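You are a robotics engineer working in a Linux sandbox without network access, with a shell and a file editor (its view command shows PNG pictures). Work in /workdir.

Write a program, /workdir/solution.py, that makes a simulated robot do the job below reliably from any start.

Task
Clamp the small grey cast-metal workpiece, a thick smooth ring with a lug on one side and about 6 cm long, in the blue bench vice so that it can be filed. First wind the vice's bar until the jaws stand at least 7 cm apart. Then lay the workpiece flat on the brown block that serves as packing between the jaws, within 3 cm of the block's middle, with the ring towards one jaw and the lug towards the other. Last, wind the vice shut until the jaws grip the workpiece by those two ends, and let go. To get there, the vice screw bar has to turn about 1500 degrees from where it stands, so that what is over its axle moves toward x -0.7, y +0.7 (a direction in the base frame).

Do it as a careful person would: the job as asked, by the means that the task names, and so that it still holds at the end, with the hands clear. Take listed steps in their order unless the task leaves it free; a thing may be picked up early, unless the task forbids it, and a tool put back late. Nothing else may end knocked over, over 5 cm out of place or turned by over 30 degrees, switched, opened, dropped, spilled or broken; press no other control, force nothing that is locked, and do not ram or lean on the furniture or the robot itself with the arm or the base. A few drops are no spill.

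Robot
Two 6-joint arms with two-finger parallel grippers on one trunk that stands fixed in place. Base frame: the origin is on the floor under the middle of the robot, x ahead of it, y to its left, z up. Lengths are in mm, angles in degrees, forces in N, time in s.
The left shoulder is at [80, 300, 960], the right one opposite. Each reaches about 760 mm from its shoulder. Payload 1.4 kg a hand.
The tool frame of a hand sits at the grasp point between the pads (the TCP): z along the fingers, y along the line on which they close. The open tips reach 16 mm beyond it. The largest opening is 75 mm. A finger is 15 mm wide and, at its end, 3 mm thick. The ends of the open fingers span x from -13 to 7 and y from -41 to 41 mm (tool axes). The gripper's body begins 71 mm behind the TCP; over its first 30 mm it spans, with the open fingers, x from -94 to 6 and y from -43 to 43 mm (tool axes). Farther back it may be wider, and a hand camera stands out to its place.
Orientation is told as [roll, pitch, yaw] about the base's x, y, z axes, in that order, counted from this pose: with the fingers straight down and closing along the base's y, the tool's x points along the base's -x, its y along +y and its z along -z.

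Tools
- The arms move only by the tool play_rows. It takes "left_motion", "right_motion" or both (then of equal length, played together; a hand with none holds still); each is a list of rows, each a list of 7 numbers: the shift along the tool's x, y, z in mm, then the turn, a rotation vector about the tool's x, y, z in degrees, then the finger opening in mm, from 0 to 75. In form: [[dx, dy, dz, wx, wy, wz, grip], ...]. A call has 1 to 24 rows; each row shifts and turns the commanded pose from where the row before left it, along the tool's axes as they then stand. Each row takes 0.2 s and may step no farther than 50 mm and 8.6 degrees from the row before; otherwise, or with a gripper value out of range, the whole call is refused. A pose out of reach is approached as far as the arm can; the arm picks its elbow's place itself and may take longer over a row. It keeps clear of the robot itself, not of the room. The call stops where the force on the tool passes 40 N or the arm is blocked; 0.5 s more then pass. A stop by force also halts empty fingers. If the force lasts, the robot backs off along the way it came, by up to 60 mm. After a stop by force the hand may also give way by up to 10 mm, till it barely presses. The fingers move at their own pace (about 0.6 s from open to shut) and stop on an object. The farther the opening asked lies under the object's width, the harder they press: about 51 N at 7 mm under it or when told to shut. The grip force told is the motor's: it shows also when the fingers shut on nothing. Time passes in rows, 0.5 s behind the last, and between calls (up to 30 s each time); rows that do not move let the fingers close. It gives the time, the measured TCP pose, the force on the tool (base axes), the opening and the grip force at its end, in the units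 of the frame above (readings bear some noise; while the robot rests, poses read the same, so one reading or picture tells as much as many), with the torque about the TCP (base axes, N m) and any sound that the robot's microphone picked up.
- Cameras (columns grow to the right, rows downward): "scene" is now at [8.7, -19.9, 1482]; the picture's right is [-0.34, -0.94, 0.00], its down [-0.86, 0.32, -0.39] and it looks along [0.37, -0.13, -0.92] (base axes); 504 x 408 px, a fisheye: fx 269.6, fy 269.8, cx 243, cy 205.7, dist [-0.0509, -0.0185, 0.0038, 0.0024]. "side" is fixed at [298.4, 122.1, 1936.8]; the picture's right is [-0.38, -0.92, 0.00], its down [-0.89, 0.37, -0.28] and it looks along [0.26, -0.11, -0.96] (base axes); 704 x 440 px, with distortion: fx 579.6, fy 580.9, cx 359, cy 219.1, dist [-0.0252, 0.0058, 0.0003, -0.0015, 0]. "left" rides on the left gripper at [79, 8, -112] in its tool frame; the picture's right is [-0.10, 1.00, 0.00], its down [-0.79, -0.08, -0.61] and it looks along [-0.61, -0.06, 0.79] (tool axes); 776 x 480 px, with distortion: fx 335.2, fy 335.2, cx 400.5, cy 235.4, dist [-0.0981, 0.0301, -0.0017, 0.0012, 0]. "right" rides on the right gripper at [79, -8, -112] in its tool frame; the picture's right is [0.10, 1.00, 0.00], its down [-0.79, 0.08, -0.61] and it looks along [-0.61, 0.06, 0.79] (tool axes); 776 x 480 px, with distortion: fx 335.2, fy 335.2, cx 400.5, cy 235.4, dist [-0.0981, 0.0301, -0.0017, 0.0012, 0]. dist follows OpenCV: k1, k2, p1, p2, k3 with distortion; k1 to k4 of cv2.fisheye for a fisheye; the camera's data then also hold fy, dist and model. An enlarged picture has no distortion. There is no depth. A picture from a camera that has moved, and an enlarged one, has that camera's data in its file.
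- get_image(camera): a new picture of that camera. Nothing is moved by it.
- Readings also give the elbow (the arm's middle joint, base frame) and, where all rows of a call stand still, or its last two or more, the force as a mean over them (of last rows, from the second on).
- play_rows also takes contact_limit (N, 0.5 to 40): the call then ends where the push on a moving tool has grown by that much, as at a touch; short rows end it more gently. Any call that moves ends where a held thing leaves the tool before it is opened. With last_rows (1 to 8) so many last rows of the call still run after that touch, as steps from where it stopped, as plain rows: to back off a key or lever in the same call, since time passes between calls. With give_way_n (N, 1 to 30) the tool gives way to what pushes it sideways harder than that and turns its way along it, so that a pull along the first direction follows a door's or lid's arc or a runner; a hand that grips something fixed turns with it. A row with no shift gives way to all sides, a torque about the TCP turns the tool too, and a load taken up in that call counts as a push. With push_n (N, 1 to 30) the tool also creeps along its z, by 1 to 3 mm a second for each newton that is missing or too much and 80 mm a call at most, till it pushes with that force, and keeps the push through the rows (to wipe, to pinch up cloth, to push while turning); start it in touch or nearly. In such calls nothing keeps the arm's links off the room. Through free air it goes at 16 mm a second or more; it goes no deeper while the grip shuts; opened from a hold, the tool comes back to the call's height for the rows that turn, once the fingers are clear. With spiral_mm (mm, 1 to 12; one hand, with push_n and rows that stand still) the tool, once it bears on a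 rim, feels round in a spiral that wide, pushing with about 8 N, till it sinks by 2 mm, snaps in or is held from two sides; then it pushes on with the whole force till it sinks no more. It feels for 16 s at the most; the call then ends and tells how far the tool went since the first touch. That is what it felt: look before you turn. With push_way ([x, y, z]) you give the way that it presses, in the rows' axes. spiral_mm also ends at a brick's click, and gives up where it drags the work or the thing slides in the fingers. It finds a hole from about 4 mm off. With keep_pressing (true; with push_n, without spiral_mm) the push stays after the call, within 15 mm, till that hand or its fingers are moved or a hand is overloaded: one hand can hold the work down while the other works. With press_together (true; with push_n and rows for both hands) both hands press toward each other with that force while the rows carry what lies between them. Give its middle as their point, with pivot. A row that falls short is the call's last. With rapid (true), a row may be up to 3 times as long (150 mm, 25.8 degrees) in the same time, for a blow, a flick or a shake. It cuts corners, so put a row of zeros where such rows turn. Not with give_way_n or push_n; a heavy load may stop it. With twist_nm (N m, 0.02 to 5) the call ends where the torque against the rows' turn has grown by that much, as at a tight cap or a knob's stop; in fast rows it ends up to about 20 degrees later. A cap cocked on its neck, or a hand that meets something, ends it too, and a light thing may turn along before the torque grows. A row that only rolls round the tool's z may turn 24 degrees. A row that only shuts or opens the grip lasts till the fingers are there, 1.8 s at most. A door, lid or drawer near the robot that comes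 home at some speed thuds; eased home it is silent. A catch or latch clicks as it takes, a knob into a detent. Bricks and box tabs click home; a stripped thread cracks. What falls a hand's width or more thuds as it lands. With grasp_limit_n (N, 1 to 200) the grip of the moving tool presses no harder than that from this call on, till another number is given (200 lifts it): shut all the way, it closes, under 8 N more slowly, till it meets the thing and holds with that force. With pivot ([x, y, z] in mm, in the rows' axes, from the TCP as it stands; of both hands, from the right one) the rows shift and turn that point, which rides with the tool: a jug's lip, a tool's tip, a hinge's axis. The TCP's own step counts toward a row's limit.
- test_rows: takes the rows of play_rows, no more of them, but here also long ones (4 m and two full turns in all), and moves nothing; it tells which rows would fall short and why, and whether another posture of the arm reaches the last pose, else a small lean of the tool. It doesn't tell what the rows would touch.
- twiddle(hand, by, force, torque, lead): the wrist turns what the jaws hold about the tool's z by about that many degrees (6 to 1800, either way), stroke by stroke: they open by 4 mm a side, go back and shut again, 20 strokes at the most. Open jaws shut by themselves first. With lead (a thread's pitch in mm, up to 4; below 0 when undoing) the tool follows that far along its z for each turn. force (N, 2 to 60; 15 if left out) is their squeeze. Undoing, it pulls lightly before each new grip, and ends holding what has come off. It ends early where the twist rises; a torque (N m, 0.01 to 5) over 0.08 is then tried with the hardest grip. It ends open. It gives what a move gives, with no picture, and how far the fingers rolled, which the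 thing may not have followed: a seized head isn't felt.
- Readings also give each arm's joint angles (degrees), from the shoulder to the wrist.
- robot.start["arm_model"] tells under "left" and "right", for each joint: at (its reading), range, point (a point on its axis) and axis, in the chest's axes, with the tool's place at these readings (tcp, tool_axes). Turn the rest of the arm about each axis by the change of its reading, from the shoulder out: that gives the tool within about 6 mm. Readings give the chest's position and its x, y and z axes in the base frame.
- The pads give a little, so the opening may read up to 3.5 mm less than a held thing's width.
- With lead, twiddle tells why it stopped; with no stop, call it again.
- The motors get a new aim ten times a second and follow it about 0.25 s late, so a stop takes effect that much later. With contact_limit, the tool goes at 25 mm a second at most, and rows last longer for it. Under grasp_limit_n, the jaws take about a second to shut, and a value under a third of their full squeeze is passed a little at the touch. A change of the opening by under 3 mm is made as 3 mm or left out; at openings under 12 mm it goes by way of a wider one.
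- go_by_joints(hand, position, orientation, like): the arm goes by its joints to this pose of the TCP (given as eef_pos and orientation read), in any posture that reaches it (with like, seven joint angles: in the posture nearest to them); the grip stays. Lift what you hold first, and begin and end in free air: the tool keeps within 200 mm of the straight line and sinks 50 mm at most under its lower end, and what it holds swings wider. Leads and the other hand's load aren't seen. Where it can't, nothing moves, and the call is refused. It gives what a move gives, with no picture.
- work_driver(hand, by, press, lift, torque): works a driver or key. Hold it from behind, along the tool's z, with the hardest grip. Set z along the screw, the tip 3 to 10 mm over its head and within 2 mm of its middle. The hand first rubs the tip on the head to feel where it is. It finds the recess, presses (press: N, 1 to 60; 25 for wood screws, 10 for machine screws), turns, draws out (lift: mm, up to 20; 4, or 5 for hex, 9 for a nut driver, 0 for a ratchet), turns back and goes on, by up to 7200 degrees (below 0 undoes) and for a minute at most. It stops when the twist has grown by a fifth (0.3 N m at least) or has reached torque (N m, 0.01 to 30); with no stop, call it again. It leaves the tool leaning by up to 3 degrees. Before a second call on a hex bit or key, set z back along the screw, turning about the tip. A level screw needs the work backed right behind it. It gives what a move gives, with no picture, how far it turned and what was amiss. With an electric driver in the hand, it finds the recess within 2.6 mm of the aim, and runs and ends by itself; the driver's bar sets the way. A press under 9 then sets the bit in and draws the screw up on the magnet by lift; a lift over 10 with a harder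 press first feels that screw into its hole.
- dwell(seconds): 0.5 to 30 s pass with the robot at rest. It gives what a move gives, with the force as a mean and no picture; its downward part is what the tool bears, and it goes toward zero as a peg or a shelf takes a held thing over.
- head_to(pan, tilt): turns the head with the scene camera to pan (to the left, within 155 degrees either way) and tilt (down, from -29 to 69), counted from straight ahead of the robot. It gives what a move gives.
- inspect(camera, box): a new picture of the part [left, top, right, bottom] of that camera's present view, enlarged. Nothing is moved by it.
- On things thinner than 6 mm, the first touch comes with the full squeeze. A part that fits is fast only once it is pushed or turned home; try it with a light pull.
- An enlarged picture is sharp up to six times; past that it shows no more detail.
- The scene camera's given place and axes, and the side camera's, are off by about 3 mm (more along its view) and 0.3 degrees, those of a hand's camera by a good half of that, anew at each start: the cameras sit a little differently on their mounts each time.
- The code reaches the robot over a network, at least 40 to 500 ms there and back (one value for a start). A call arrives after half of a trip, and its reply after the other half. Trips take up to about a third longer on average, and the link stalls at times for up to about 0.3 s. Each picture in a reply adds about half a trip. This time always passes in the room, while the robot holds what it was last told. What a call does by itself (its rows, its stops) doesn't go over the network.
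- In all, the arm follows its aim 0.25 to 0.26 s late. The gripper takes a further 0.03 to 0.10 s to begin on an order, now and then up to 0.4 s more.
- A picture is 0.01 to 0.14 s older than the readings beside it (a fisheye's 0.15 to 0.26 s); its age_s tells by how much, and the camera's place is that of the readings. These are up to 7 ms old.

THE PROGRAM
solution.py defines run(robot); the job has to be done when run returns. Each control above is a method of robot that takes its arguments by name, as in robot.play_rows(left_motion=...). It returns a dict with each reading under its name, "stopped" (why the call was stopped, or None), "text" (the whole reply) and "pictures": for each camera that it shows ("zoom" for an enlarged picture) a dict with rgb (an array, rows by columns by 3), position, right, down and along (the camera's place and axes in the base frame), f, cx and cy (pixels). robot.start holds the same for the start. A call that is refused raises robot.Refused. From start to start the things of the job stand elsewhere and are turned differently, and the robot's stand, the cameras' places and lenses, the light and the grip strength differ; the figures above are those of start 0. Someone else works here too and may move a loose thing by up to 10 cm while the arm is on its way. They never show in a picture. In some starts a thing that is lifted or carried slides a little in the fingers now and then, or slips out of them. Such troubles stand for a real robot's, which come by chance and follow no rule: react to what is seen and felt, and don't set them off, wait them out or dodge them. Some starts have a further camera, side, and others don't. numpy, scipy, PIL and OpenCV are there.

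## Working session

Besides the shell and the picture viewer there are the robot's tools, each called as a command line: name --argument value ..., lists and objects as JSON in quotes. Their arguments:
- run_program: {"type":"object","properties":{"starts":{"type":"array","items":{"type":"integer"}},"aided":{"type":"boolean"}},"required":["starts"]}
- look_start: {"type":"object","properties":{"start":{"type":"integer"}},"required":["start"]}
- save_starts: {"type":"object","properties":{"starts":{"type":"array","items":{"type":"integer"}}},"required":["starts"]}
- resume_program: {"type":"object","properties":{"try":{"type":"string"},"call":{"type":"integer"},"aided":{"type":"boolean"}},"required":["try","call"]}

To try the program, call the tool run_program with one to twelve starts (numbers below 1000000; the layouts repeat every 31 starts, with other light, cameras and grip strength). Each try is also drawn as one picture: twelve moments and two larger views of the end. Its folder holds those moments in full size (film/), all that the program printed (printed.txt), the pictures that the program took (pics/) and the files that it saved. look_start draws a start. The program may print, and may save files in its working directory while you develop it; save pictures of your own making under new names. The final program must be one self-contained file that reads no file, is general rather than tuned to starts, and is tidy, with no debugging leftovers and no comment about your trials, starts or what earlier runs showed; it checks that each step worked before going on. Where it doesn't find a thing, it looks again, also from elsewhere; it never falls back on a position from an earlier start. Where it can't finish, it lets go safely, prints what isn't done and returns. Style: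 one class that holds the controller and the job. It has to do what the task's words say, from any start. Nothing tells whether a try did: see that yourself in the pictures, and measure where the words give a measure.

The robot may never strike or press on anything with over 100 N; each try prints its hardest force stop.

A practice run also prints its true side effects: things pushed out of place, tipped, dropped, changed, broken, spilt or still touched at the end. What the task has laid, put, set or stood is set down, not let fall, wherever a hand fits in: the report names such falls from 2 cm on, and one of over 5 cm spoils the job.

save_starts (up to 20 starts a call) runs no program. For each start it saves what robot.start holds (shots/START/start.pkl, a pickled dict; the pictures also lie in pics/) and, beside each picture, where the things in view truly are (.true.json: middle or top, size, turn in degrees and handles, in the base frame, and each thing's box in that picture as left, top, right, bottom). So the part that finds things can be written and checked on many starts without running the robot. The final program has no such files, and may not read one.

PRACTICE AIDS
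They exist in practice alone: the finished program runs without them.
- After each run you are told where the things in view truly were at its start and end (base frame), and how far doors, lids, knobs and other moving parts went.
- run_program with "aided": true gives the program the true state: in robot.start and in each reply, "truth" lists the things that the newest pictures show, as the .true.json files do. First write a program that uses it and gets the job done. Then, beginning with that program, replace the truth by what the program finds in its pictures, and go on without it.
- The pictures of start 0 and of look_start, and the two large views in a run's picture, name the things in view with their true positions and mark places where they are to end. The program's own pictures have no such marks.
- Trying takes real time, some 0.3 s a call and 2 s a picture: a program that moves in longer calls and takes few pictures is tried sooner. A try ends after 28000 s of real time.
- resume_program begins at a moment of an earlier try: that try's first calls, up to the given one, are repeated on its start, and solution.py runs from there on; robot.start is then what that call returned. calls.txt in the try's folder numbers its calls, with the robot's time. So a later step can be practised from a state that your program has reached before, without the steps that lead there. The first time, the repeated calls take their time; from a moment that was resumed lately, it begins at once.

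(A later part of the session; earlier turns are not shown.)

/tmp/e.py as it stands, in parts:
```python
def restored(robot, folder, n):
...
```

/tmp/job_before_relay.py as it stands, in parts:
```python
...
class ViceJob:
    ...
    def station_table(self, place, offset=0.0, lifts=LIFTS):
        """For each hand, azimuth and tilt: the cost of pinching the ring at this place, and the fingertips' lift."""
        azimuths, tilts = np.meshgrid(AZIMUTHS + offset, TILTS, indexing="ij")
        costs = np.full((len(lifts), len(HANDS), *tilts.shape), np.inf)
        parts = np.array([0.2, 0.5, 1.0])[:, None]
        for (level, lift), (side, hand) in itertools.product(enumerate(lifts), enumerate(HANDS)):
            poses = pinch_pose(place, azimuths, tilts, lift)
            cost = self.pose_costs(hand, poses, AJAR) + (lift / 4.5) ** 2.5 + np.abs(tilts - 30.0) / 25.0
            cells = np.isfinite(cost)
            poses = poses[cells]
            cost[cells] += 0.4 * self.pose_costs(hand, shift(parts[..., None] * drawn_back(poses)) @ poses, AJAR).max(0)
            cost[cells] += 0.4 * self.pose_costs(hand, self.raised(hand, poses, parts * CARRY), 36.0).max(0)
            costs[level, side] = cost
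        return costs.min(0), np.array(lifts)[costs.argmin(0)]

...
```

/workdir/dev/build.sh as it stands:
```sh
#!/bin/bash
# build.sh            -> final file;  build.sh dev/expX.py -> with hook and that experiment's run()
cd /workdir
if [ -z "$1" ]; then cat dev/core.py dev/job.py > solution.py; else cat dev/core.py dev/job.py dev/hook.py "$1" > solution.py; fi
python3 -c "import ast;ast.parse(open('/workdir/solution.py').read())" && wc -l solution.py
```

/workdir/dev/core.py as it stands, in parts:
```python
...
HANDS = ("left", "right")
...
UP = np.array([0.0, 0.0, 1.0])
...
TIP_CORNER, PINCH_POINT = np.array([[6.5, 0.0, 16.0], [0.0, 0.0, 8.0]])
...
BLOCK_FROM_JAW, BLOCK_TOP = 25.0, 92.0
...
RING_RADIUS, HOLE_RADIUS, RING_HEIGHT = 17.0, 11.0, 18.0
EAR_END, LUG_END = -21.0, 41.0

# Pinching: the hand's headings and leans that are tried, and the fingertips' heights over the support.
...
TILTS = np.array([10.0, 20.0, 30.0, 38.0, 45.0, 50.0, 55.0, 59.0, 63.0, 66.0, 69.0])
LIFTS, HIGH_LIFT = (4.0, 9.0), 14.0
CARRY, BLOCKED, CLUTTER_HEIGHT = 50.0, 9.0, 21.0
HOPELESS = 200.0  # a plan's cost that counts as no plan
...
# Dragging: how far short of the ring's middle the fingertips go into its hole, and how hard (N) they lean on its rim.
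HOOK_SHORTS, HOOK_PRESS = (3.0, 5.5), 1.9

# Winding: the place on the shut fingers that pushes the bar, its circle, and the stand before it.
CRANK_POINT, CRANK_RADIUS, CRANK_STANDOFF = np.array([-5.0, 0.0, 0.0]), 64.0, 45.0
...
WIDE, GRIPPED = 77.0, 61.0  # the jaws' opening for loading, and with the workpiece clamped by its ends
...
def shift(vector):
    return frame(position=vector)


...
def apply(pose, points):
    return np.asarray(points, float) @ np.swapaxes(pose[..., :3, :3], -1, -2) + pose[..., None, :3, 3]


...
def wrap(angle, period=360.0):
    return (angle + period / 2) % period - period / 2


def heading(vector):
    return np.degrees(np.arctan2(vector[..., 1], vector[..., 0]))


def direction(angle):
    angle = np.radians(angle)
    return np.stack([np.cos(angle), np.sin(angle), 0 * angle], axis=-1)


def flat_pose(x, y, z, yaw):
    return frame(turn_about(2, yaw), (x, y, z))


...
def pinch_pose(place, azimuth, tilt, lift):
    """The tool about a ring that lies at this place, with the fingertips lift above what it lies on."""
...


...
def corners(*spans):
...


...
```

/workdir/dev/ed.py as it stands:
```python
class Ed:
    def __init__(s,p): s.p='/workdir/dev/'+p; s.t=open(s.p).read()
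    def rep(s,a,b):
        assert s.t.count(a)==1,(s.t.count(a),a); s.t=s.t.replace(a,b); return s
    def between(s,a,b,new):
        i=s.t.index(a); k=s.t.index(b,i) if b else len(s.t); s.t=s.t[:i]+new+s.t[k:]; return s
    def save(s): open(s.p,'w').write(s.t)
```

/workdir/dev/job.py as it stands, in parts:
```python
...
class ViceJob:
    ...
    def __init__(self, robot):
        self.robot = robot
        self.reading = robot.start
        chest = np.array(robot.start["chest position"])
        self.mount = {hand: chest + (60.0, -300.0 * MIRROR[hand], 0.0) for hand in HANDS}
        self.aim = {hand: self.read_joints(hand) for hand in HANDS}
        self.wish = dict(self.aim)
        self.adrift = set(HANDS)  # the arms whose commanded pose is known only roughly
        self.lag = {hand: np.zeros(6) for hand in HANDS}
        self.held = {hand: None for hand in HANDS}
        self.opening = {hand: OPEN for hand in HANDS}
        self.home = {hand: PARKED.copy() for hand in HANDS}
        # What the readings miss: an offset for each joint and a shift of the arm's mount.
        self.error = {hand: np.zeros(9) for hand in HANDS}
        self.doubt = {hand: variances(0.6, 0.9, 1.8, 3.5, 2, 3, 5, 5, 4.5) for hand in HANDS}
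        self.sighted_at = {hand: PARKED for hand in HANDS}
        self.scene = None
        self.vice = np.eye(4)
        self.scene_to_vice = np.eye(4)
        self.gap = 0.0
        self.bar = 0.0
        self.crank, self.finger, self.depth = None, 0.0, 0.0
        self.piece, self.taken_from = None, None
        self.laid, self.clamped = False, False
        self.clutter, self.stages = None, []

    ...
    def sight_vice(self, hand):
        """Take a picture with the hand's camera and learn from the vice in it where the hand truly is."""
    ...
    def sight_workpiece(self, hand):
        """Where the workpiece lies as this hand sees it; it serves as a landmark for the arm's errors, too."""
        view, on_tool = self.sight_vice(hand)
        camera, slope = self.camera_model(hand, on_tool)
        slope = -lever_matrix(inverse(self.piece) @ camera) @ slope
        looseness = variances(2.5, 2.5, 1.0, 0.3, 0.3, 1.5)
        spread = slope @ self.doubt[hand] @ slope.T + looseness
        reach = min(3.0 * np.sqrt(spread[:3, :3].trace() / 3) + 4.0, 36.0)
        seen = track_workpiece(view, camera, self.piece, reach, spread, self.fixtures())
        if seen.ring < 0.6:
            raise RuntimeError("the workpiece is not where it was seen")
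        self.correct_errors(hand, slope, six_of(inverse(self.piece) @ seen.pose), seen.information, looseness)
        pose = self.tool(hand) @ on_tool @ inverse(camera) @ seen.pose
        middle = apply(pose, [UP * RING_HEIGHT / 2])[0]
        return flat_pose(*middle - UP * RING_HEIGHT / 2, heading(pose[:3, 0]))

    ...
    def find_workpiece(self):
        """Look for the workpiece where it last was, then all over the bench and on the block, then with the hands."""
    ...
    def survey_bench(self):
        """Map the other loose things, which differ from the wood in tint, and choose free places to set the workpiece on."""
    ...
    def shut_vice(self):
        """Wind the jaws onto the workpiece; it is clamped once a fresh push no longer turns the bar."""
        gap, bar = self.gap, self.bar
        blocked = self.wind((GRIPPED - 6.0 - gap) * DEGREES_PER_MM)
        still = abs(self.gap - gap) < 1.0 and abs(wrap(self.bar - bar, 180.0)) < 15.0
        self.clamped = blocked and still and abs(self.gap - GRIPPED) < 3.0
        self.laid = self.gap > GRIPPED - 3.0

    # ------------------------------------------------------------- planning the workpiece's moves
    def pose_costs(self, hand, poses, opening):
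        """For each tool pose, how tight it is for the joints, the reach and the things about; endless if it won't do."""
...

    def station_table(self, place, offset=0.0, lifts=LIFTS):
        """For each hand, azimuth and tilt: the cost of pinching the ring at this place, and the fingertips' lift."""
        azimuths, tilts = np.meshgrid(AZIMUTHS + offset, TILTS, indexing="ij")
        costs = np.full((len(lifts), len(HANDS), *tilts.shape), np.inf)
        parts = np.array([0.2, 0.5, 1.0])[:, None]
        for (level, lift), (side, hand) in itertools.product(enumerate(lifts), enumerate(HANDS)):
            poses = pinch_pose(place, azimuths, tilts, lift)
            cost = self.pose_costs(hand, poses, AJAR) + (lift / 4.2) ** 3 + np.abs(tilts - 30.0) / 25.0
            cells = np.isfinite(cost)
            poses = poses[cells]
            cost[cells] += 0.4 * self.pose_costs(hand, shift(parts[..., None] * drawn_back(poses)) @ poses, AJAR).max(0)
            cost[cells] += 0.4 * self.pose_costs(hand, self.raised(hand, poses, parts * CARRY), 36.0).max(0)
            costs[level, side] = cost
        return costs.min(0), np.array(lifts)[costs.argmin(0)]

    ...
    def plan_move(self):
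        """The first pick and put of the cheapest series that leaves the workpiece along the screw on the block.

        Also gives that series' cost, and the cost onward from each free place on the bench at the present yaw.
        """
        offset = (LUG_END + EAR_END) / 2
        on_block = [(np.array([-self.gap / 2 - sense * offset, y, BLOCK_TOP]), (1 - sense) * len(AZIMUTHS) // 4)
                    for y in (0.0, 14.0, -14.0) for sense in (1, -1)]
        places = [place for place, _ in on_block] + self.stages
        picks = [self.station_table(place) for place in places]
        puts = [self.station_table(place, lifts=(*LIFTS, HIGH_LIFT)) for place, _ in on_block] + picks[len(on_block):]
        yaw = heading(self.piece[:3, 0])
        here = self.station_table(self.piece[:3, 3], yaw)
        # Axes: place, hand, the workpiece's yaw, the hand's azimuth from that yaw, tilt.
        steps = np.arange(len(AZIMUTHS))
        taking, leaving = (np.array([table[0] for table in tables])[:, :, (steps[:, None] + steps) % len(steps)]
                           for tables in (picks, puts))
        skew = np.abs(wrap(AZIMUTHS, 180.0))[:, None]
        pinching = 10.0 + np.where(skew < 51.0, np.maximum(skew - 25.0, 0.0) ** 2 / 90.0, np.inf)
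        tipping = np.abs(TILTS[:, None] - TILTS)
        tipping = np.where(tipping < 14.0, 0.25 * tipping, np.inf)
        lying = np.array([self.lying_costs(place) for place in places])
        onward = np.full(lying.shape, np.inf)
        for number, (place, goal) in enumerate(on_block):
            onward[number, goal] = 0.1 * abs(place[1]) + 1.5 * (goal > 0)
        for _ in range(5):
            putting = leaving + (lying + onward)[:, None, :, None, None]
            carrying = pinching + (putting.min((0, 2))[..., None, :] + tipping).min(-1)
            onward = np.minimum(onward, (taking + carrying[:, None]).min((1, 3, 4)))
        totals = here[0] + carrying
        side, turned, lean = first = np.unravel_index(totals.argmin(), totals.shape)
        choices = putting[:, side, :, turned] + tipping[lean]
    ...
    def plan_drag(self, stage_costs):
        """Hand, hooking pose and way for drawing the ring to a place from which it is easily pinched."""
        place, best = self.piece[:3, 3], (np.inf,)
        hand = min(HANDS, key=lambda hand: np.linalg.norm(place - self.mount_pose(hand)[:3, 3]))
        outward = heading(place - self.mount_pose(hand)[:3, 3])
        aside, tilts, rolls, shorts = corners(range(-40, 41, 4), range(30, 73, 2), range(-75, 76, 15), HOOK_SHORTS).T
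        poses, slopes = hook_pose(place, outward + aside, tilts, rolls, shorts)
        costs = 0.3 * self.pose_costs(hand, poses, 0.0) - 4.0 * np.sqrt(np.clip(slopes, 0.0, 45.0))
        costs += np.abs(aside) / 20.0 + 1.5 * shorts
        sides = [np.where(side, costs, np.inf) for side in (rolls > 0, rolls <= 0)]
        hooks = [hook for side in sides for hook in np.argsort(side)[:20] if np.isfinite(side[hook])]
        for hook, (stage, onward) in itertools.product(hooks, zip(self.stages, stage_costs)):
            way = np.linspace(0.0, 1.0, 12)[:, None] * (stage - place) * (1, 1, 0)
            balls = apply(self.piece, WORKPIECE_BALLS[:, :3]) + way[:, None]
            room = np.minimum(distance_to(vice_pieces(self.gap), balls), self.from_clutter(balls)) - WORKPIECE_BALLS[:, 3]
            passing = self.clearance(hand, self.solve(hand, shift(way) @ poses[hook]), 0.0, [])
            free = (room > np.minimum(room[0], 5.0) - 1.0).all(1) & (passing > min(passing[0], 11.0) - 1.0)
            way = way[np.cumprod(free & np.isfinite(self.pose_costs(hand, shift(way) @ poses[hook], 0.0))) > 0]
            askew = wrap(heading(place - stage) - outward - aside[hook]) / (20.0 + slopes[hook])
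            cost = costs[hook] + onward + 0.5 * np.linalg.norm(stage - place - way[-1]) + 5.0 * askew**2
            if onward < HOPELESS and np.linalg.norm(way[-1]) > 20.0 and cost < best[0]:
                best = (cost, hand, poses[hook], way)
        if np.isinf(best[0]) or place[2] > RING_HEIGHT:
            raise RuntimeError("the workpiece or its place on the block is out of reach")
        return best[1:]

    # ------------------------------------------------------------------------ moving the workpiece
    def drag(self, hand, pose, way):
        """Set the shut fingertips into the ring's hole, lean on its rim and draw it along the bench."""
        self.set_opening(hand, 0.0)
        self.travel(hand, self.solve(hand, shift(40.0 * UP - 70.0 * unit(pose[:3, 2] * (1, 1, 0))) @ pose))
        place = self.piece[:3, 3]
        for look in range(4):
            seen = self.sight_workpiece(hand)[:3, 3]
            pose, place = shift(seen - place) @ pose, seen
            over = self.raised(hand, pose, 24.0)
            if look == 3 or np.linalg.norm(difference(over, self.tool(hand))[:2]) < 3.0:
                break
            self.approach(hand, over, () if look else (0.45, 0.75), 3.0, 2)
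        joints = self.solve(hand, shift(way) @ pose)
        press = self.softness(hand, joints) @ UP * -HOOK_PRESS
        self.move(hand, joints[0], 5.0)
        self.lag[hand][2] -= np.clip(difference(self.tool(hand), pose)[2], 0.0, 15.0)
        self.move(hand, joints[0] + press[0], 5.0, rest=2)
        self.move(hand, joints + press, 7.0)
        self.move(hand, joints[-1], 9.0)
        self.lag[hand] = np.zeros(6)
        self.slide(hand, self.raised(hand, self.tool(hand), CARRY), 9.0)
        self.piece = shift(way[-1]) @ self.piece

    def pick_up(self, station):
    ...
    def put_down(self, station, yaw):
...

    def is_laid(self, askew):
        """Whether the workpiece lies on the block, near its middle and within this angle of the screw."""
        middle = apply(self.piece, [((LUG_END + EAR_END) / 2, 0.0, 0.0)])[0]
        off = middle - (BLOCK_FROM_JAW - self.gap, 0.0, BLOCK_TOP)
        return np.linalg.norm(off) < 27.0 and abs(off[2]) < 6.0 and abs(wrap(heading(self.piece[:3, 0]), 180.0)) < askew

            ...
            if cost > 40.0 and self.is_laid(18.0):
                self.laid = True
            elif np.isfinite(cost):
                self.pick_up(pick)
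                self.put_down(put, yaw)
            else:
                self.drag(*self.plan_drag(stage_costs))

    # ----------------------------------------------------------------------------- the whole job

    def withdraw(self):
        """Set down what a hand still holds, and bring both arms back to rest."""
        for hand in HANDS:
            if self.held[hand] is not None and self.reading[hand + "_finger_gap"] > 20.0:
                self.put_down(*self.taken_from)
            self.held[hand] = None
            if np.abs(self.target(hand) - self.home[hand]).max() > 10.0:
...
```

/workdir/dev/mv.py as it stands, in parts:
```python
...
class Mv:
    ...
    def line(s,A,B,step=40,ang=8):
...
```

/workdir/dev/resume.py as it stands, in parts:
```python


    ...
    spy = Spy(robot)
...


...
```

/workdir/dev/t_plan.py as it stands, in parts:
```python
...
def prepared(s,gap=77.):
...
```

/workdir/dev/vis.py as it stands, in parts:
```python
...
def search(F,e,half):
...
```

```bash
cd /workdir/dev; export OMP_NUM_THREADS=1; cp /tmp/job_before_relay.py job.py; cat > /tmp/e1.py <<'E'
from ed import Ed
c=Ed('core.py')
c.rep('''LIFTS, HIGH_LIFT = (4.0, 9.0), 14.0
''','''LIFTS, LIFT_COSTS = (4.0, 9.0, 14.0), (1.0, 6.0, 32.0)  # the last only for laying on the block
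''')
c.rep('''EAR_END, LUG_END = -21.0, 41.0
''','''EAR_END, LUG_END, BOSS_RADIUS = -21.0, 41.0, 6.0
''')
c.rep('''HOOK_SHORTS, HOOK_PRESS = (3.0, 5.5), 1.9
''','''HOOK_SHORTS, HOOK_PRESS = (3.0, 5.5), 1.9
NUDGE_RATE = 1.5  # degrees that the workpiece turns for each mm that one end is pushed sideways
''')
c.save()
e=Ed('job.py')
e.rep('''        self.laid, self.clamped = False, False
''','''        self.laid, self.clamped, self.mendings = False, False, 0
''')
e.rep('''    def station_table(self, place, offset=0.0, lifts=LIFTS):''','''    def station_table(self, place, offset=0.0, lifts=LIFTS[:-1]):''')
e.rep('''+ (lift / 4.5) ** 2.5 + np.abs(tilts''','''+ LIFT_COSTS[level] + np.abs(tilts''')
e.rep('''lifts=(*LIFTS, HIGH_LIFT))''','''lifts=LIFTS)''')
e.rep('''        if np.isinf(best[0]) or place[2] > RING_HEIGHT:
            raise RuntimeError("the workpiece or its place on the block is out of reach")
        return best[1:]
''','''        if np.isinf(best[0]):
            raise RuntimeError("the workpiece or its place on the block is out of reach")
        return best[1:]

    def plan_nudge(self):
        """Hand, pose and way for pushing the workpiece's end that lies towards the fixed jaw into line with the screw."""
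        askew = wrap(heading(self.piece[:3, 0]), 180.0)
        by = np.clip(askew, -35.0, 35.0)
        along, radius = (LUG_END - BOSS_RADIUS, BOSS_RADIUS) if self.piece[0, 0] > 0 else (0.0, RING_RADIUS)
        across = direction(askew - by / 2 - 90.0 * np.sign(by))
        start = apply(self.piece, [(along, 0.0, 0.0)])[0] - (radius + 14.0) * across
        way = np.linspace(0.0, 8.0 + abs(by) / NUDGE_RATE, 8)[:, None] * across
        azimuths, tilts, lifts = corners(askew - by / 2 + np.arange(-20, 21, 10), TILTS, LIFTS[:-1]).T
        poses = pinch_pose(start, azimuths, tilts, lifts)
        passed = shift(np.array([[way[0]], [way[-1]], [CARRY * UP]])) @ poses
        costs = np.array([self.pose_costs(hand, passed, 0.0).max(0) for hand in HANDS])
        costs += lifts + np.abs(azimuths - azimuths.mean()) / 5.0
        if np.isinf(costs.min()):
            raise RuntimeError("the workpiece lies out of reach on the block")
        side, choice = np.unravel_index(costs.argmin(), costs.shape)
        return HANDS[side], poses[choice], way
''')
e.rep('''        """Set the shut fingertips into the ring's hole, lean on its rim and draw it along the bench."""''',
'''        """Set the shut fingertips down into or beside the workpiece, lean on them lightly and draw them along the way."""''')
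e.between('''    def is_laid(self, askew):''','''    # ----------------------------------------------------------------------------- the whole job''','''    def is_laid(self):
        """Whether the workpiece lies near the block's middle, and so straight that the jaws won't twist it out.

        The fixed jaw straightens the flat end as it meets it, but not the round lug. Each mending makes the test milder.
        """
        middle = apply(self.piece, [((LUG_END + EAR_END) / 2, 0.0, 0.0)])[0]
        off = middle - (BLOCK_FROM_JAW - self.gap, 0.0, BLOCK_TOP)
        allowed = (4.5 if self.piece[0, 0] > 0 else 7.0) + 1.2 * self.mendings
        return np.linalg.norm(off) < 27.0 and abs(off[2]) < 6.0 and abs(wrap(heading(self.piece[:3, 0]), 180.0)) < allowed

    def move_workpiece(self):
        """Bring the workpiece one move nearer to lying on the block."""
        self.find_workpiece()
        self.laid = self.is_laid()
        if not self.laid:
            on_block = self.piece[2, 3] > RING_HEIGHT
            self.mendings = self.mendings + 1 if on_block else 0
            self.survey_bench()
            pick, put, yaw, cost, stage_costs = self.plan_move()
            if np.isfinite(cost):
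                self.pick_up(pick)
                self.put_down(put, yaw)
            else:
                self.drag(*(self.plan_nudge() if on_block else self.plan_drag(stage_costs)))

''')
e.rep('''        self.laid = self.gap > GRIPPED - 3.0
''','''        self.laid, self.mendings = self.gap > GRIPPED - 3.0, 0
''')
e.save()
E
PYTHONPATH=. python3 /tmp/e1.py; cat > t_nudge.py <<'E'
from t_plan import *
for s,sense,y in ((7,1,14),(8,1,14),(11,1,14),(18,1,14),(23,1,0),(25,1,14),(29,1,14),(17,-1,14),(24,-1,14)):
    j=prepared(s);out='L%2d'%s
    for e in (10,-10,17,-17,35,-35,70):
        j.piece=flat_pose(-56 if sense>0 else -36,y,92,e+90*(1-sense))
        try:
            h,p,w=j.plan_nudge();out+=' | %s az%3.0f t%2.0f l%1.0f'%(h[0],heading(p[:3,2]),np.degrees(np.arccos(-p[2,2])),apply(p,[TIP_CORNER])[0,2]-92)
        except RuntimeError: out+=' |      none     '
    print(out)
E
python3 t_nudge.py; cat exp9.py | head -30; cat full.py; sed -n 175,190p ../runs/027_start204/calls.txt | cut -c1-100
```

```text
L 7 | r az  5 t59 l4 | r az -5 t63 l9 | r az  8 t59 l9 | r az -8 t59 l9 | r az -3 t55 l4 | r az -7 t59 l9 |      none     
L 8 | r az  5 t50 l4 | r az -5 t50 l4 | r az  8 t50 l4 | r az -8 t50 l4 | r az 18 t45 l4 | r az-18 t45 l4 |      none     
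L11 | r az  5 t50 l4 | r az -5 t50 l4 | r az  8 t50 l4 | r az -8 t50 l4 | r az 18 t45 l4 | r az-18 t45 l4 |      none     
L18 | r az  5 t55 l4 | r az -5 t55 l4 | r az  8 t55 l4 | r az -8 t55 l4 | r az 18 t50 l4 | r az -7 t50 l4 |      none     
L23 | r az  5 t50 l4 | r az -5 t50 l4 | r az  8 t50 l4 | r az -8 t50 l4 | r az 18 t50 l4 | r az-18 t50 l4 |      none     
L25 | r az  5 t50 l4 | r az -5 t50 l4 | r az  8 t50 l4 | r az -8 t50 l4 | r az 18 t45 l4 | r az-18 t45 l4 |      none     
L29 | r az  5 t50 l4 | r az -5 t50 l4 | r az  8 t50 l4 | r az -8 t50 l4 | r az 18 t45 l4 | r az-18 t45 l4 |      none     
L17 |      none      |      none      |      none      |      none      |      none      |      none      |      none     
L24 |      none      |      none      |      none      |      none      |      none      |      none      |      none     

def run(robot):
    folder, first, calls = "022_start97", 93, (94, 95)
    j = restored(robot, folder, first)
    hand = "left"
    old = pickle.load(open(f"/workdir/runs/{folder}/log.pkl", "rb"))
    for n in calls:
        rows = old[n - 1]["kwargs"]["left_motion"]
        for k in range(0, len(rows), 4 if n == calls[0] else 2):
            j.reading = j.robot.play_rows(left_motion=rows[k:k + (4 if n == calls[0] else 2)])
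            report(j, hand, (n, k))


def run(robot):
    import io, contextlib
    spy = Spy(robot)
    j = spy.job = ViceJob(spy)
    text = io.StringIO()
    with contextlib.redirect_stdout(text):
        try:
            j.run()
        except Exception:
            traceback.print_exc(file=text)
    open("trace.txt", "w").write(text.getvalue())
    print("\n".join(line[:150] for line in text.getvalue().split("\n") if not line.startswith(("#", "  ")))[-700:])
    for e in spy.log:
        e["state"].pop("stations", None)
    spy.save()
175 287.9 s play_rows
176 289.9 s play_rows
177 291.1 s play_rows
178 292.3 s play_rows
179 293.9 s play_rows
180 298.4 s play_rows
181 298.7 s inspect
182 299.4 s inspect
183 302.0 s inspect
184 306.3 s inspect
185 307.1 s inspect
186 309.6 s inspect
187 314.0 s inspect
188 314.8 s inspect
189 317.6 s inspect
190 322.1 s inspect
```

```bash
cd /workdir/dev; export OMP_NUM_THREADS=1; cat > /tmp/e2.py <<'E'
from ed import Ed
e=Ed('job.py')
e.between('''        """Hand, pose and way for pushing the workpiece's end''','''        poses = pinch_pose(start, azimuths''','''        """Hand, pose and way for pushing the lug into line with the screw, where the ring can't be pinched."""
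        yaw = heading(self.piece[:3, 0])
        by = np.clip(wrap(yaw, 180.0), -35.0, 35.0)
        across = direction(yaw - by / 2 - 90.0 * np.sign(by))
        start = apply(self.piece, [(LUG_END - BOSS_RADIUS, 0.0, 0.0)])[0] - (BOSS_RADIUS + 14.0) * across
        way = np.linspace(0.0, 8.0 + abs(by) / NUDGE_RATE, 8)[:, None] * across
        azimuths, tilts, lifts = corners(wrap(yaw, 180.0) - by / 2 + np.arange(-20, 21, 10), TILTS, LIFTS[:-1]).T
''')
e.save()
c=Ed('core.py')
c.rep("for each mm that one end is pushed sideways","for each mm that its lug is pushed sideways")
c.save()
E
PYTHONPATH=. python3 /tmp/e2.py; cat > exp10.py <<'E'


def run(robot):
    import io, contextlib
    j = restored(robot, FOLDER, FIRST)
    j.mendings = 0
    j.fold_arms = lambda: None
    text = io.StringIO()
    with contextlib.redirect_stdout(text):
        try:
            j.run()
        except Exception:
            traceback.print_exc(file=text)
    open("trace.txt", "w").write(text.getvalue())
    print("\n".join(line[:170] for line in text.getvalue().split("\n") if not re.search("push_bar|sight_vice|hand fit|track", line))[-3000:])
    j.robot.save()
E
(cat resume.py exp10.py; echo 'FOLDER, FIRST = "027_start204", 181') > /tmp/e.py; ./build.sh /tmp/e.py; python3 - <<'E'
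import pickle
L=pickle.load(open('/workdir/runs/027_start204/log.pkl','rb'))
for e in L[178:184]: print(e['n'],e['name'],e['state']['gap'],e['state']['laid'])
E
```

```text
1701 solution.py
179 play_rows 77.14423725716975 False
180 play_rows 77.14423725716975 False
181 inspect 77.14423725716975 False
182 inspect 76.81153131856189 False
183 inspect 76.81153131856189 False
184 inspect 76.81153131856189 False
```

resume_program --try "027_start204" --call 181 --aided true

```text
start 204: the program ran to its end; ended at 299 s after 1 calls; force stops 0; side effects: none; picture: runs/028_start204/film.png
truly, at the start (base frame, mm): vice screw bar middle [525.0, -70.0, 914.0], turned to 3000.0 degrees (shut 0.0, open 200.0); cast alloy bracket middle [751.0, 131.0, 877.0], turned -178.0 degrees; sanding block middle [622.0, -70.0, 945.0], turned -90.0 degrees; front wheel axle middle [680.0, 259.0, 878.0], turned 0.0 degrees; axle nut middle [680.0, 167.0, 878.0], turned 0.0 degrees; vice jaw middle [600.0, -70.0, 938.0], slid to 50.0 (shut 0.0, open 80.0); greasy drive sprocket middle [740.0, 260.0, 873.0], turned -90.0 degrees
truly, at the end (base frame, mm): vice screw bar middle [500.0, -70.0, 914.0], turned to 4490.7 degrees (shut 0.0, open 200.0); cast alloy bracket middle [601.0, -53.0, 969.0], turned -145.0 degrees; sanding block middle [597.0, -69.0, 945.0], turned -89.0 degrees; vice jaw middle [575.0, -70.0, 938.0], slid to 74.8 (shut 0.0, open 80.0)
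truly, parts that move: vice screw bar turns from 0 (shut) to 200 (open) degrees: 3000 at the start, 3000 to 4490.7 on the way, 4490.7 at the end; vice jaw slides from 0 (shut) to 80 (open) mm: 50 at the start, 50 to 74.8 on the way, 74.8 at the end; kitchen scale tare button slides from 0 (shut) to 2 (open) mm: -0 at the start, -0 to -0 on the way, -0 at the end; bench grinder switch turns from -7 (shut) to 7 (open) degrees: -7 at the start, -7 to -7 on the way, -7 at the end
Traceback (most recent call last):
  File "solution.py", line 1695, in run
    j.run()
    ~~~~~^^
  File "solution.py", line 1537, in run
    failures = 0 if self.attempt(*self.next_step()) else failures + 1
                    ~~~~~~~~~~~~^^^^^^^^^^^^^^^^^^^
  File "solution.py", line 1527, in attempt
    step()
    ~~~~^^
  File "solution.py", line 1482, in move_workpiece
    self.find_workpiece()
    ~~~~~~~~~~~~~~~~~~~^^
  File "solution.py", line 1590, in method
    result = plain(self, *args, **kwargs)
  File "solution.py", line 1139, in find_workpiece
    look = self.peek(place) if close else self.look_at(place + 10.0 * UP, 125.0)
                                          ~~~~~~~~~~~~^^^^^^^^^^^^^^^^^^^^^^^^^^
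  File "solution.py", line 1005, in look_at
    view = self.enlarge(project(self.scene, local), pixels)
  File "solution.py", line 991, in enlarge
    view = view_of(self.robot.inspect(camera="scene", box=box)["pictures"]["zoom"])
                   ~~~~~~~~~~~~~~~~~~^^^^^^^^^^^^^^^^^^^^^^^^^
  File "solution.py", line 1573, in call
    state = {k: pickle.loads(pickle.dumps(v)) for k, v in vars(self.job).items() if k not in ("robot", "scene", "reading", "stations", "taken_from", "clutter")} if self.j
                             ~~~~~~~~~~~~^^^
AttributeError: Can't get local object 'run.<locals>.<lambda>'
```

```bash
cd /workdir/dev; sed -i 's/    j.fold_arms = lambda: None/    ViceJob.fold_arms = lambda self: None/' exp10.py; (cat resume.py exp10.py; echo 'FOLDER, FIRST = "027_start204", 181') > /tmp/e.py; ./build.sh /tmp/e.py
```

```text
1701 solution.py
```

resume_program --try "027_start204" --call 181 --aided true

```text
start 204: the program ran to its end; ended at 384 s after 43 calls; force stops 0; side effects: none; picture: runs/029_start204/film.png
truly, at the start (base frame, mm): vice screw bar middle [525.0, -70.0, 914.0], turned to 3000.0 degrees (shut 0.0, open 200.0); cast alloy bracket middle [751.0, 131.0, 877.0], turned -178.0 degrees; sanding block middle [622.0, -70.0, 945.0], turned -90.0 degrees; front wheel axle middle [680.0, 259.0, 878.0], turned 0.0 degrees; axle nut middle [680.0, 167.0, 878.0], turned 0.0 degrees; vice jaw middle [600.0, -70.0, 938.0], slid to 50.0 (shut 0.0, open 80.0); greasy drive sprocket middle [740.0, 260.0, 873.0], turned -90.0 degrees
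truly, at the end (base frame, mm): vice screw bar middle [500.0, -70.0, 914.0], turned to 4490.7 degrees (shut 0.0, open 200.0); cast alloy bracket middle [601.0, -53.0, 969.0], turned -145.0 degrees; sanding block middle [597.0, -69.0, 945.0], turned -89.0 degrees; vice jaw middle [575.0, -70.0, 938.0], slid to 74.8 (shut 0.0, open 80.0)
truly, parts that move: vice screw bar turns from 0 (shut) to 200 (open) degrees: 3000 at the start, 3000 to 4490.7 on the way, 4490.7 at the end; vice jaw slides from 0 (shut) to 80 (open) mm: 50 at the start, 50 to 74.8 on the way, 74.8 at the end
#182 t=298 find_workpiece: [-56.7, 11. , 92. , 35.6, 0. ], true, [-56. , 11.3, 92. , 35. , 18. , 0. ]
#183 t=298 plan_move: inf, l [-56.7 11. 92. ] az36 t10 l4, l [-48.4 0. 92. ] az0 t10 l4, 0.0
Trouble while laying the workpiece on the block: the workpiece is not where it was seen
#188 t=312 measure_vice: 76.8, 81.0, [4490.7, 74.8]
#189 t=312 find_workpiece: [-56.6, 11.1, 92. , 35.7, 0. ], true, [-56. , 11.3, 92. , 35. , 18. , 0. ]
#190 t=312 plan_move: inf, l [-56.6 11.1 92. ] az36 t10 l4, l [-48.4 0. 92. ] az0 t10 l4, 0.0
Trouble while laying the workpiece on the block: the workpiece is not where it was seen
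#196 t=328 measure_vice: 76.8, 81.0, [4490.7, 74.8]
#197 t=328 find_workpiece: [-56.7, 11.1, 92. , 35.7, 0. ], true, [-56. , 11.3, 92. , 35. , 18. , 0. ]
#198 t=328 plan_move: inf, l [-56.7 11.1 92. ] az36 t10 l4, l [-48.4 0. 92. ] az0 t10 l4, 0.0
Trouble while laying the workpiece on the block: the workpiece is not where it was seen
#204 t=344 measure_vice: 76.9, 81.0, [4490.7, 74.8]
#205 t=344 find_workpiece: [-56.6, 11.1, 92. , 35.6, 0. ], true, [-56. , 11.3, 92. , 35. , 18. , 0. ]
#206 t=344 plan_move: inf, l [-56.6 11.1 92. ] az36 t10 l4, l [-48.5 0. 92. ] az0 t10 l4, 0.0
Trouble while laying the workpiece on the block: the workpiece is not where it was seen
#211 t=357 measure_vice: 77.0, 81.0, [4490.7, 74.8]
#212 t=357 find_workpiece: [-56.6, 11. , 92. , 35.7, 0. ], true, [-56. , 11.3, 92. , 35. , 18. , 0. ]
#213 t=357 plan_move: inf, l [-56.6 11. 92. ] az36 t10 l4, l [-48.5 0. 92. ] az0 t10 l4, 0.0
Trouble while laying the workpiece on the block: the workpiece is not where it was seen
#218 t=370 measure_vice: 76.9, 81.0, [4490.7, 74.8]
#219 t=370 find_workpiece: [-56.7, 11.1, 92. , 35.4, 0. ], true, [-56. , 11.3, 92. , 35. , 18. , 0. ]
#220 t=370 plan_move: inf, l [-56.7 11.1 92. ] az35 t10 l4, l [-48.5 0. 92. ] az0 t10 l4, 0.0
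Trouble while laying the workpiece on the block: the workpiece is not where it was seen
Not done: laying the workpiece on the block, and what comes after it.
```

```bash
cd /workdir; head -12 runs/029_start204/trace.txt | cut -c1-200; ls runs/029_start204/pics | grep right | head; f=$(ls runs/029_start204/pics/*right.png | sed -n 2p); cp $f v/n1.png
```

```text
#182 t=298 find_workpiece: [-56.7, 11. , 92. , 35.6, 0. ], true, [-56. , 11.3, 92. , 35. , 18. , 0. ]
#183 t=298 plan_move: inf, l [-56.7 11. 92. ] az36 t10 l4, l [-48.4 0. 92. ] az0 t10 l4, 0.0
   hand fit: found 0.88 cam miss [ 9.4  3.5 -5.5 -3.3  2.6 -1.1] tcp miss [-14.8  13.3  10.4] sigma [1.3 0.6 0.7 0.2 0.4 0.2]
#186 t=308 sight_vice: right, [ 1. , -0.9, 0.4, -2.7, -0.5, -2.4, -11.4, 2.2, -1.9]
   track: ring 0.00 lug 0.00 [0. 0. 0. 0. 0. 0.]
Trouble while laying the workpiece on the block: the workpiece is not where it was seen
#188 t=312 measure_vice: 76.8, 81.0, [4490.7, 74.8]
#189 t=312 find_workpiece: [-56.6, 11.1, 92. , 35.7, 0. ], true, [-56. , 11.3, 92. , 35. , 18. , 0. ]
#190 t=312 plan_move: inf, l [-56.6 11.1 92. ] az36 t10 l4, l [-48.4 0. 92. ] az0 t10 l4, 0.0
   hand fit: found 0.99 cam miss [-1.  -0.5 -1.1  0.1  0.2 -0.1] tcp miss [-0.8 -0.8 -0.6] sigma [0.7 0.7 0.6 0.2 0.2 0.2]
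#193 t=322 sight_vice: right, [ 0.9, -1. , 0.6, -2.8, -0.7, -2.5, -11.6, 1.8, -1.7]
   track: ring 0.00 lug 0.00 [0. 0. 0. 0. 0. 0.]
222_right.json
222_right.png
230_right.json
230_right.png
239_right.json
239_right.png
248_right.json
248_right.png
255_right.json
255_right.png
```

View /workdir/v/n1.png

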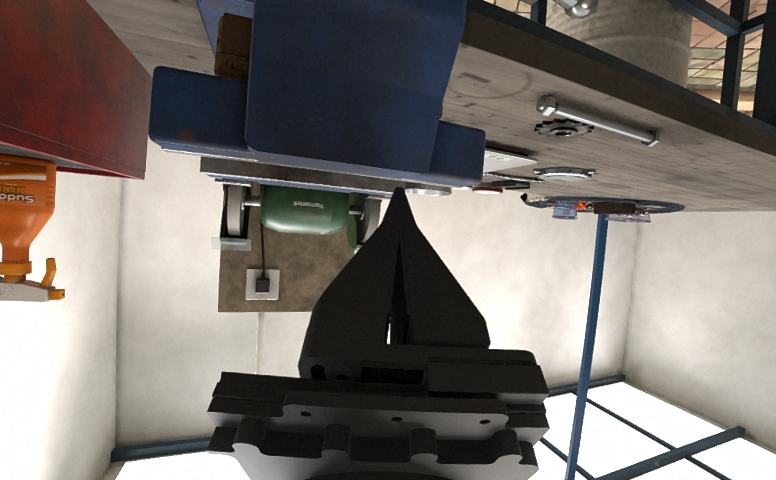

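```bash
cd /workdir/dev; cat > /tmp/e3.py <<'E'
from ed import Ed
e=Ed('job.py')
e.rep('''        """Where the workpiece lies as this hand sees it; it serves as a landmark for the arm's errors, too."""
        view, on_tool = self.sight_vice(hand)
''','''        """Where the workpiece lies as this hand sees it; it serves as a landmark for the arm's errors, too.

        On the block the jaw hides it from the hand, and the vice is landmark enough.
        """
        view, on_tool = self.sight_vice(hand)
        if self.on_block():
            return self.piece
''')
e.rep('''            on_block = self.piece[2, 3] > RING_HEIGHT
            self.mendings = self.mendings + 1 if on_block else 0
''','''            self.mendings = self.mendings + 1 if self.on_block() else 0
''')
e.rep("self.plan_nudge() if on_block else","self.plan_nudge() if self.on_block() else")
e.rep('''    def is_laid(self):''','''    def on_block(self):
        return self.piece[2, 3] > BLOCK_TOP / 2

    def is_laid(self):''')
e.rep('''        on_block = [(np.array([-self.gap / 2 - sense''','''        goals = [(np.array([-self.gap / 2 - sense''')
e.rep('''                    for y in (0.0, 14.0, -14.0) for sense in (1, -1)]''','''                 for y in (0.0, 14.0, -14.0) for sense in (1, -1)]''')
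e.s=e.s.replace('in on_block]','in goals]').replace('len(on_block)','len(goals)').replace('enumerate(on_block)','enumerate(goals)')
e.save()
E
cat ed.py; PYTHONPATH=. python3 /tmp/e3.py; grep -n "on_block" job.py; ./build.sh /tmp/e.py
```

```text
class Ed:
    def __init__(s,p): s.p='/workdir/dev/'+p; s.t=open(s.p).read()
    def rep(s,a,b):
        assert s.t.count(a)==1,(s.t.count(a),a); s.t=s.t.replace(a,b); return s
    def between(s,a,b,new):
        i=s.t.index(a); k=s.t.index(b,i) if b else len(s.t); s.t=s.t[:i]+new+s.t[k:]; return s
    def save(s): open(s.p,'w').write(s.t)
583:        on_block = [(np.array([-self.gap / 2 - sense * offset, y, BLOCK_TOP]), (1 - sense) * len(AZIMUTHS) // 4)
585:        places = [place for place, _ in on_block] + self.stages
587:        puts = [self.station_table(place, lifts=LIFTS) for place, _ in on_block] + picks[len(on_block):]
600:        for number, (place, goal) in enumerate(on_block):
613:        alike = np.minimum(lying + onward, HOPELESS)[len(on_block):, np.abs(wrap(AZIMUTHS - yaw)) < 20.0]
745:            on_block = self.piece[2, 3] > RING_HEIGHT
746:            self.mendings = self.mendings + 1 if on_block else 0
753:                self.drag(*(self.plan_nudge() if on_block else self.plan_drag(stage_costs)))
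1701 solution.pyTraceback (most recent call last):
  File "/tmp/e3.py", line 24, in <module>
    e.s=e.s.replace('in on_block]','in goals]').replace('len(on_block)','len(goals)').replace('enumerate(on_block)','enumerate(goals)')
        ^^^
AttributeError: 'Ed' object has no attribute 's'
```

resume_program --try "027_start204" --call 181 --aided true

```text
start 204: the program ran to its end; ended at 382 s after 43 calls; force stops 0; side effects: none; picture: runs/030_start204/film.png
truly, at the start (base frame, mm): vice screw bar middle [525.0, -70.0, 914.0], turned to 3000.0 degrees (shut 0.0, open 200.0); cast alloy bracket middle [751.0, 131.0, 877.0], turned -178.0 degrees; sanding block middle [622.0, -70.0, 945.0], turned -90.0 degrees; front wheel axle middle [680.0, 259.0, 878.0], turned 0.0 degrees; axle nut middle [680.0, 167.0, 878.0], turned 0.0 degrees; vice jaw middle [600.0, -70.0, 938.0], slid to 50.0 (shut 0.0, open 80.0); greasy drive sprocket middle [740.0, 260.0, 873.0], turned -90.0 degrees
truly, at the end (base frame, mm): vice screw bar middle [500.0, -70.0, 914.0], turned to 4490.7 degrees (shut 0.0, open 200.0); cast alloy bracket middle [601.0, -53.0, 969.0], turned -145.0 degrees; sanding block middle [597.0, -69.0, 945.0], turned -89.0 degrees; vice jaw middle [575.0, -70.0, 938.0], slid to 74.8 (shut 0.0, open 80.0)
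truly, parts that move: vice screw bar turns from 0 (shut) to 200 (open) degrees: 3000 at the start, 3000 to 4490.7 on the way, 4490.7 at the end; vice jaw slides from 0 (shut) to 80 (open) mm: 50 at the start, 50 to 74.8 on the way, 74.8 at the end
#182 t=298 find_workpiece: [-56.7, 11. , 92. , 35.6, 0. ], true, [-56. , 11.3, 92. , 35. , 18. , 0. ]
#183 t=298 plan_move: inf, l [-56.7 11. 92. ] az36 t10 l4, l [-48.4 0. 92. ] az0 t10 l4, 0.0
Trouble while laying the workpiece on the block: the workpiece is not where it was seen
#188 t=311 measure_vice: 76.9, 81.0, [4490.7, 74.8]
#189 t=311 find_workpiece: [-56.6, 11.1, 92. , 35.6, 0. ], true, [-56. , 11.3, 92. , 35. , 18. , 0. ]
#190 t=311 plan_move: inf, l [-56.6 11.1 92. ] az36 t10 l4, l [-48.4 0. 92. ] az0 t10 l4, 0.0
Trouble while laying the workpiece on the block: the workpiece is not where it was seen
#196 t=327 measure_vice: 76.8, 81.0, [4490.7, 74.8]
#197 t=327 find_workpiece: [-56.7, 11.1, 92. , 35.5, 0. ], true, [-56. , 11.3, 92. , 35. , 18. , 0. ]
#198 t=327 plan_move: inf, l [-56.7 11.1 92. ] az35 t10 l4, l [-48.4 0. 92. ] az0 t10 l4, 0.0
Trouble while laying the workpiece on the block: the workpiece is not where it was seen
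#204 t=343 measure_vice: 76.9, 81.0, [4490.7, 74.8]
#205 t=343 find_workpiece: [-56.6, 11.1, 92. , 35.5, 0. ], true, [-56. , 11.3, 92. , 35. , 18. , 0. ]
#206 t=343 plan_move: inf, l [-56.6 11.1 92. ] az36 t10 l4, l [-48.4 0. 92. ] az0 t10 l4, 0.0
Trouble while laying the workpiece on the block: the workpiece is not where it was seen
#211 t=356 measure_vice: 76.9, 81.0, [4490.7, 74.8]
#212 t=356 find_workpiece: [-56.7, 11. , 92. , 35.5, 0. ], true, [-56. , 11.3, 92. , 35. , 18. , 0. ]
#213 t=356 plan_move: inf, l [-56.7 11. 92. ] az36 t10 l4, l [-48.4 0. 92. ] az0 t10 l4, 0.0
Trouble while laying the workpiece on the block: the workpiece is not where it was seen
#218 t=369 measure_vice: 76.9, 81.0, [4490.7, 74.8]
#219 t=369 find_workpiece: [-56.7, 11.1, 92. , 35.4, 0. ], true, [-56. , 11.3, 92. , 35. , 18. , 0. ]
#220 t=369 plan_move: inf, l [-56.7 11.1 92. ] az35 t10 l4, l [-48.4 0. 92. ] az0 t10 l4, 0.0
Trouble while laying the workpiece on the block: the workpiece is not where it was seen
Not done: laying the workpiece on the block, and what comes after it.
```

```bash
cd /workdir/dev; sed -i 's/^e.s=e.s\./e.t=e.t./' /tmp/e3.py; PYTHONPATH=. python3 /tmp/e3.py && grep -n "on_block" job.py && sed -i 's/\[-3000:\]/[-1800:]/' exp10.py && (cat resume.py exp10.py; echo 'FOLDER, FIRST = "027_start204", 181') > /tmp/e.py && ./build.sh /tmp/e.py
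```

```text
366:        if self.on_block():
735:    def on_block(self):
753:            self.mendings = self.mendings + 1 if self.on_block() else 0
760:                self.drag(*(self.plan_nudge() if self.on_block() else self.plan_drag(stage_costs)))
1708 solution.py
```

resume_program --try "027_start204" --call 181 --aided true

```text
start 204: the program ran to its end; ended at 516 s after 128 calls; force stops 0; side effects: none; picture: runs/031_start204/film.png
truly, at the start (base frame, mm): vice screw bar middle [525.0, -70.0, 914.0], turned to 3000.0 degrees (shut 0.0, open 200.0); cast alloy bracket middle [751.0, 131.0, 877.0], turned -178.0 degrees; sanding block middle [622.0, -70.0, 945.0], turned -90.0 degrees; front wheel axle middle [680.0, 259.0, 878.0], turned 0.0 degrees; axle nut middle [680.0, 167.0, 878.0], turned 0.0 degrees; vice jaw middle [600.0, -70.0, 938.0], slid to 50.0 (shut 0.0, open 80.0); greasy drive sprocket middle [740.0, 260.0, 873.0], turned -90.0 degrees
truly, at the end (base frame, mm): vice screw bar middle [516.0, -70.0, 914.0], turned to 3532.9 degrees (shut 0.0, open 200.0); cast alloy bracket middle [618.0, -70.0, 969.0], turned -180.0 degrees; sanding block middle [614.0, -89.0, 945.0], turned -90.0 degrees
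truly, parts that move: vice screw bar turns from 0 (shut) to 200 (open) degrees: 3000 at the start, 3000 to 4490.7 on the way, 3532.9 at the end; vice jaw slides from 0 (shut) to 80 (open) mm: 50 at the start, 50 to 74.8 on the way, 58.9 at the end; kitchen scale tare button slides from 0 (shut) to 2 (open) mm: -0 at the start, -0 to -0 on the way, -0 at the end
3.8, 129. , 16. , 22. , 3. ]
#226 t=376 approach: [ 0.6, 0.8, -0.4, 0.4, -0.2, 0.2], push, [-0.9, -0.5, 1.5], true, [-51.7, -18.7, 135. , 10. , 26. , 7. ]
#229 t=380 approach: [ 0.5, -1.1, -1.1, -0.2, 0. , -0.3], push, [ 0.6, 0.1, -1. ], true, [-48.7, -17.7, 94. , 10. , 23. , 4. ]
#231 t=384 put_down: [-47.9, -15.2, 92. , 9.7, 0. ], true, [-49.7, -17.9, 92. , 11. , 18. , 0. ]
#233 t=387 find_workpiece: [-49.8, -17.9, 92. , 11.3, 0. ], true, [-49.7, -17.9, 92. , 11. , 18. , 0. ]
#234 t=387 plan_move: 36.0, r [-49.8 -17.9 92. ] az11 t45 l9, r [-48.4 0. 92. ] az0 t45 l4, 0.0
#236 t=395 sight_workpiece: [-49.8, -17.9, 92. , 11.3, 0. ], true, [-49.7, -17.9, 92. , 11. , 18. , 0. ], [ 0.5, -0.6, 0.7, -3.5, -1.2, -2.4, -15.6, 2. , -2.1]
#242 t=403 approach: [ 2.5, 0.3, 0.1, 0.1, -0.4, 0. ], push, [-2.3, -0.9, 0.1], true, [-49.7, -17.9, 92. , 11. , 18. , 0. ]
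#244 t=408 pick_up: 32.2, [-54.9, -19.3, 128.6, 11.1, 3. ], true, [-54.6, -22.1, 127. , 12. , 22. , 3. ]
#247 t=410 approach: [-0.7, 0.6, 1.3, -0.2, -0.1, -0. ], push, [ 0.7, -0. , -0.9], true, [-47.8, -2.2, 133. , 1. , 23. , 4. ]
#250 t=414 approach: [-0.5, 0.9, 0.8, 0. , -0.1, -0.2], push, [ 0.9, 0.4, -1. ], true, [-45.8, -0.2, 92. , 1. , 19. , 1. ]
#252 t=418 put_down: [-48.9, 0.9, 92. , -0.2, 0. ], true, [-45.8, -0.2, 92. , 1. , 18. , 0. ]
#254 t=421 find_workpiece: [-46.2, -0.1, 92. , 1.3, 0. ], true, [-45.8, -0.2, 92. , 1. , 18. , 0. ]
#261 t=436 approach: [ 0.8, -0.9, 0. , 0.1, -0.2, -0.2], push, [-0.7, 0.2, -0.3], true, [-45.8, -0.2, 92. , 1. , 18. , 0. ]
#290 t=484 measure_vice: 60.9, 24.0, [3534.3, 58.9]
#297 t=496 approach: [-0.1, 0.4, 0.4, -0.2, -0.2, 0. ], push, [ 0.8, -0.3, -0.3], true, [-40.9, 0. , 92. , 0. , 18. , 0. ]
#309 t=516 measure_vice: 60.8, 22.5, [3532.9, 58.9]
The workpiece is clamped in the vice.
```

```bash
cd /workdir; grep -v "push_bar\|sight_vice\|hand fit" runs/031_start204/trace.txt | cut -c1-200 | head -24; grep -o "sanding block[^;]*" -r runs/027_start20[0-3]/*.txt | head -3
```

```text
#182 t=298 find_workpiece: [-56.7, 11. , 92. , 35.6, 0. ], true, [-56. , 11.3, 92. , 35. , 18. , 0. ]
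#183 t=298 plan_move: inf, l [-56.7 11. 92. ] az36 t10 l4, l [-48.4 0. 92. ] az0 t10 l4, 0.0
#186 t=308 sight_workpiece: [-56.7, 11. , 92. , 35.6, 0. ], true, [-56. , 11.3, 92. , 35. , 18. , 0. ], [ 0.9, -0.9, 0.5, -2.8, -0.7, -2.4, -11. , 1.3, -2.1]
#189 t=313 approach: [-1.1, 1.8, -0.2, -0.1, -0.2, 0.1], push, [-0.1, -0.1, -0.8], true, [-56. , 11.3, 92. , 35. , 18. , 0. ]
#190 t=313 sight_workpiece: [-56.7, 11. , 92. , 35.6, 0. ], true, [-56. , 11.3, 92. , 35. , 18. , 0. ], [ 0.6, -0.4, -0. , -2.8, -0.6, -2.1, -13.7, -0.1, -3.1]
#195 t=322 drag: right, tilt 50 roll 0, [ 9.7, -29.8, -0. ], [-47. , -18.7, 92. , 35.6, 0. ], true, [-54.5, 2.2, 92. , 16. , 18. , 0. ]
#197 t=326 find_workpiece: [-55.3, 2.3, 92. , 16.4, 0. ], true, [-54.5, 2.2, 92. , 16. , 18. , 0. ]
#198 t=326 plan_move: inf, l [-55.3 2.3 92. ] az16 t10 l4, l [-48.4 0. 92. ] az0 t10 l4, 0.0
#201 t=335 sight_workpiece: [-55.3, 2.3, 92. , 16.4, 0. ], true, [-54.5, 2.2, 92. , 16. , 18. , 0. ], [ 0.6, -0.2, -0.5, -2.4, -1. , -2.5, -13.9, 0.6, -2.5]
#204 t=340 approach: [-0.1, 1.9, 1. , -0. , -0.1, 0.3], push, [ 1.5, 0.4, -1.1], true, [-54.5, 2.2, 92. , 16. , 18. , 0. ]
#205 t=340 sight_workpiece: [-55.3, 2.3, 92. , 16.4, 0. ], true, [-54.5, 2.2, 92. , 16. , 18. , 0. ], [ 0.6, -0.1, -0.5, -2.5, -1.1, -2.6, -14.5, 0.3, -2.7]
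#210 t=349 drag: right, tilt 55 roll 0, [ 2.7, -18.7, -0. ], [-52.6, -16.4, 92. , 16.4, 0. ], true, [-53.5, -9.8, 92. , 16. , 18. , 0. ]
#212 t=353 find_workpiece: [-53.9, -10.6, 92. , 16.6, 0. ], true, [-53.5, -9.8, 92. , 16. , 18. , 0. ]
#213 t=353 plan_move: 103.0, r [-53.9 -10.6 92. ] az-3 t45 l9, r [-48.4 -14. 92. ] az-10 t50 l14, 10.0
#215 t=361 sight_workpiece: [-53.9, -10.6, 92. , 16.6, 0. ], true, [-53.5, -9.8, 92. , 16. , 18. , 0. ], [ 0.5, 0.1, 0.5, -3.8, -1.1, -2.3, -12.4, -0.3, 0.3]
#221 t=369 approach: [ 6. , 1.1, -0. , 0.5, -1.2, 0. ], push, [-2.6, -0.3, -1.1], true, [-53.5, -9.8, 92. , 16. , 18. , 0. ]
#223 t=373 pick_up: 32.5, [-58.1, -10.5, 129. , 16.3, 3.2], true, [-58.5, -13.8, 129. , 16. , 22. , 3. ]
#226 t=376 approach: [ 0.6, 0.8, -0.4, 0.4, -0.2, 0.2], push, [-0.9, -0.5, 1.5], true, [-51.7, -18.7, 135. , 10. , 26. , 7. ]
#229 t=380 approach: [ 0.5, -1.1, -1.1, -0.2, 0. , -0.3], push, [ 0.6, 0.1, -1. ], true, [-48.7, -17.7, 94. , 10. , 23. , 4. ]
#231 t=384 put_down: [-47.9, -15.2, 92. , 9.7, 0. ], true, [-49.7, -17.9, 92. , 11. , 18. , 0. ]
#233 t=387 find_workpiece: [-49.8, -17.9, 92. , 11.3, 0. ], true, [-49.7, -17.9, 92. , 11. , 18. , 0. ]
#234 t=387 plan_move: 36.0, r [-49.8 -17.9 92. ] az11 t45 l9, r [-48.4 0. 92. ] az0 t45 l4, 0.0
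#236 t=395 sight_workpiece: [-49.8, -17.9, 92. , 11.3, 0. ], true, [-49.7, -17.9, 92. , 11. , 18. , 0. ], [ 0.5, -0.6, 0.7, -3.5, -1.2, -2.4, -15.6, 2. , -2.1]
#242 t=403 approach: [ 2.5, 0.3, 0.1, 0.1, -0.4, 0. ], push, [-2.3, -0.9, 0.1], true, [-49.7, -17.9, 92. , 11. , 18. , 0. ]
```

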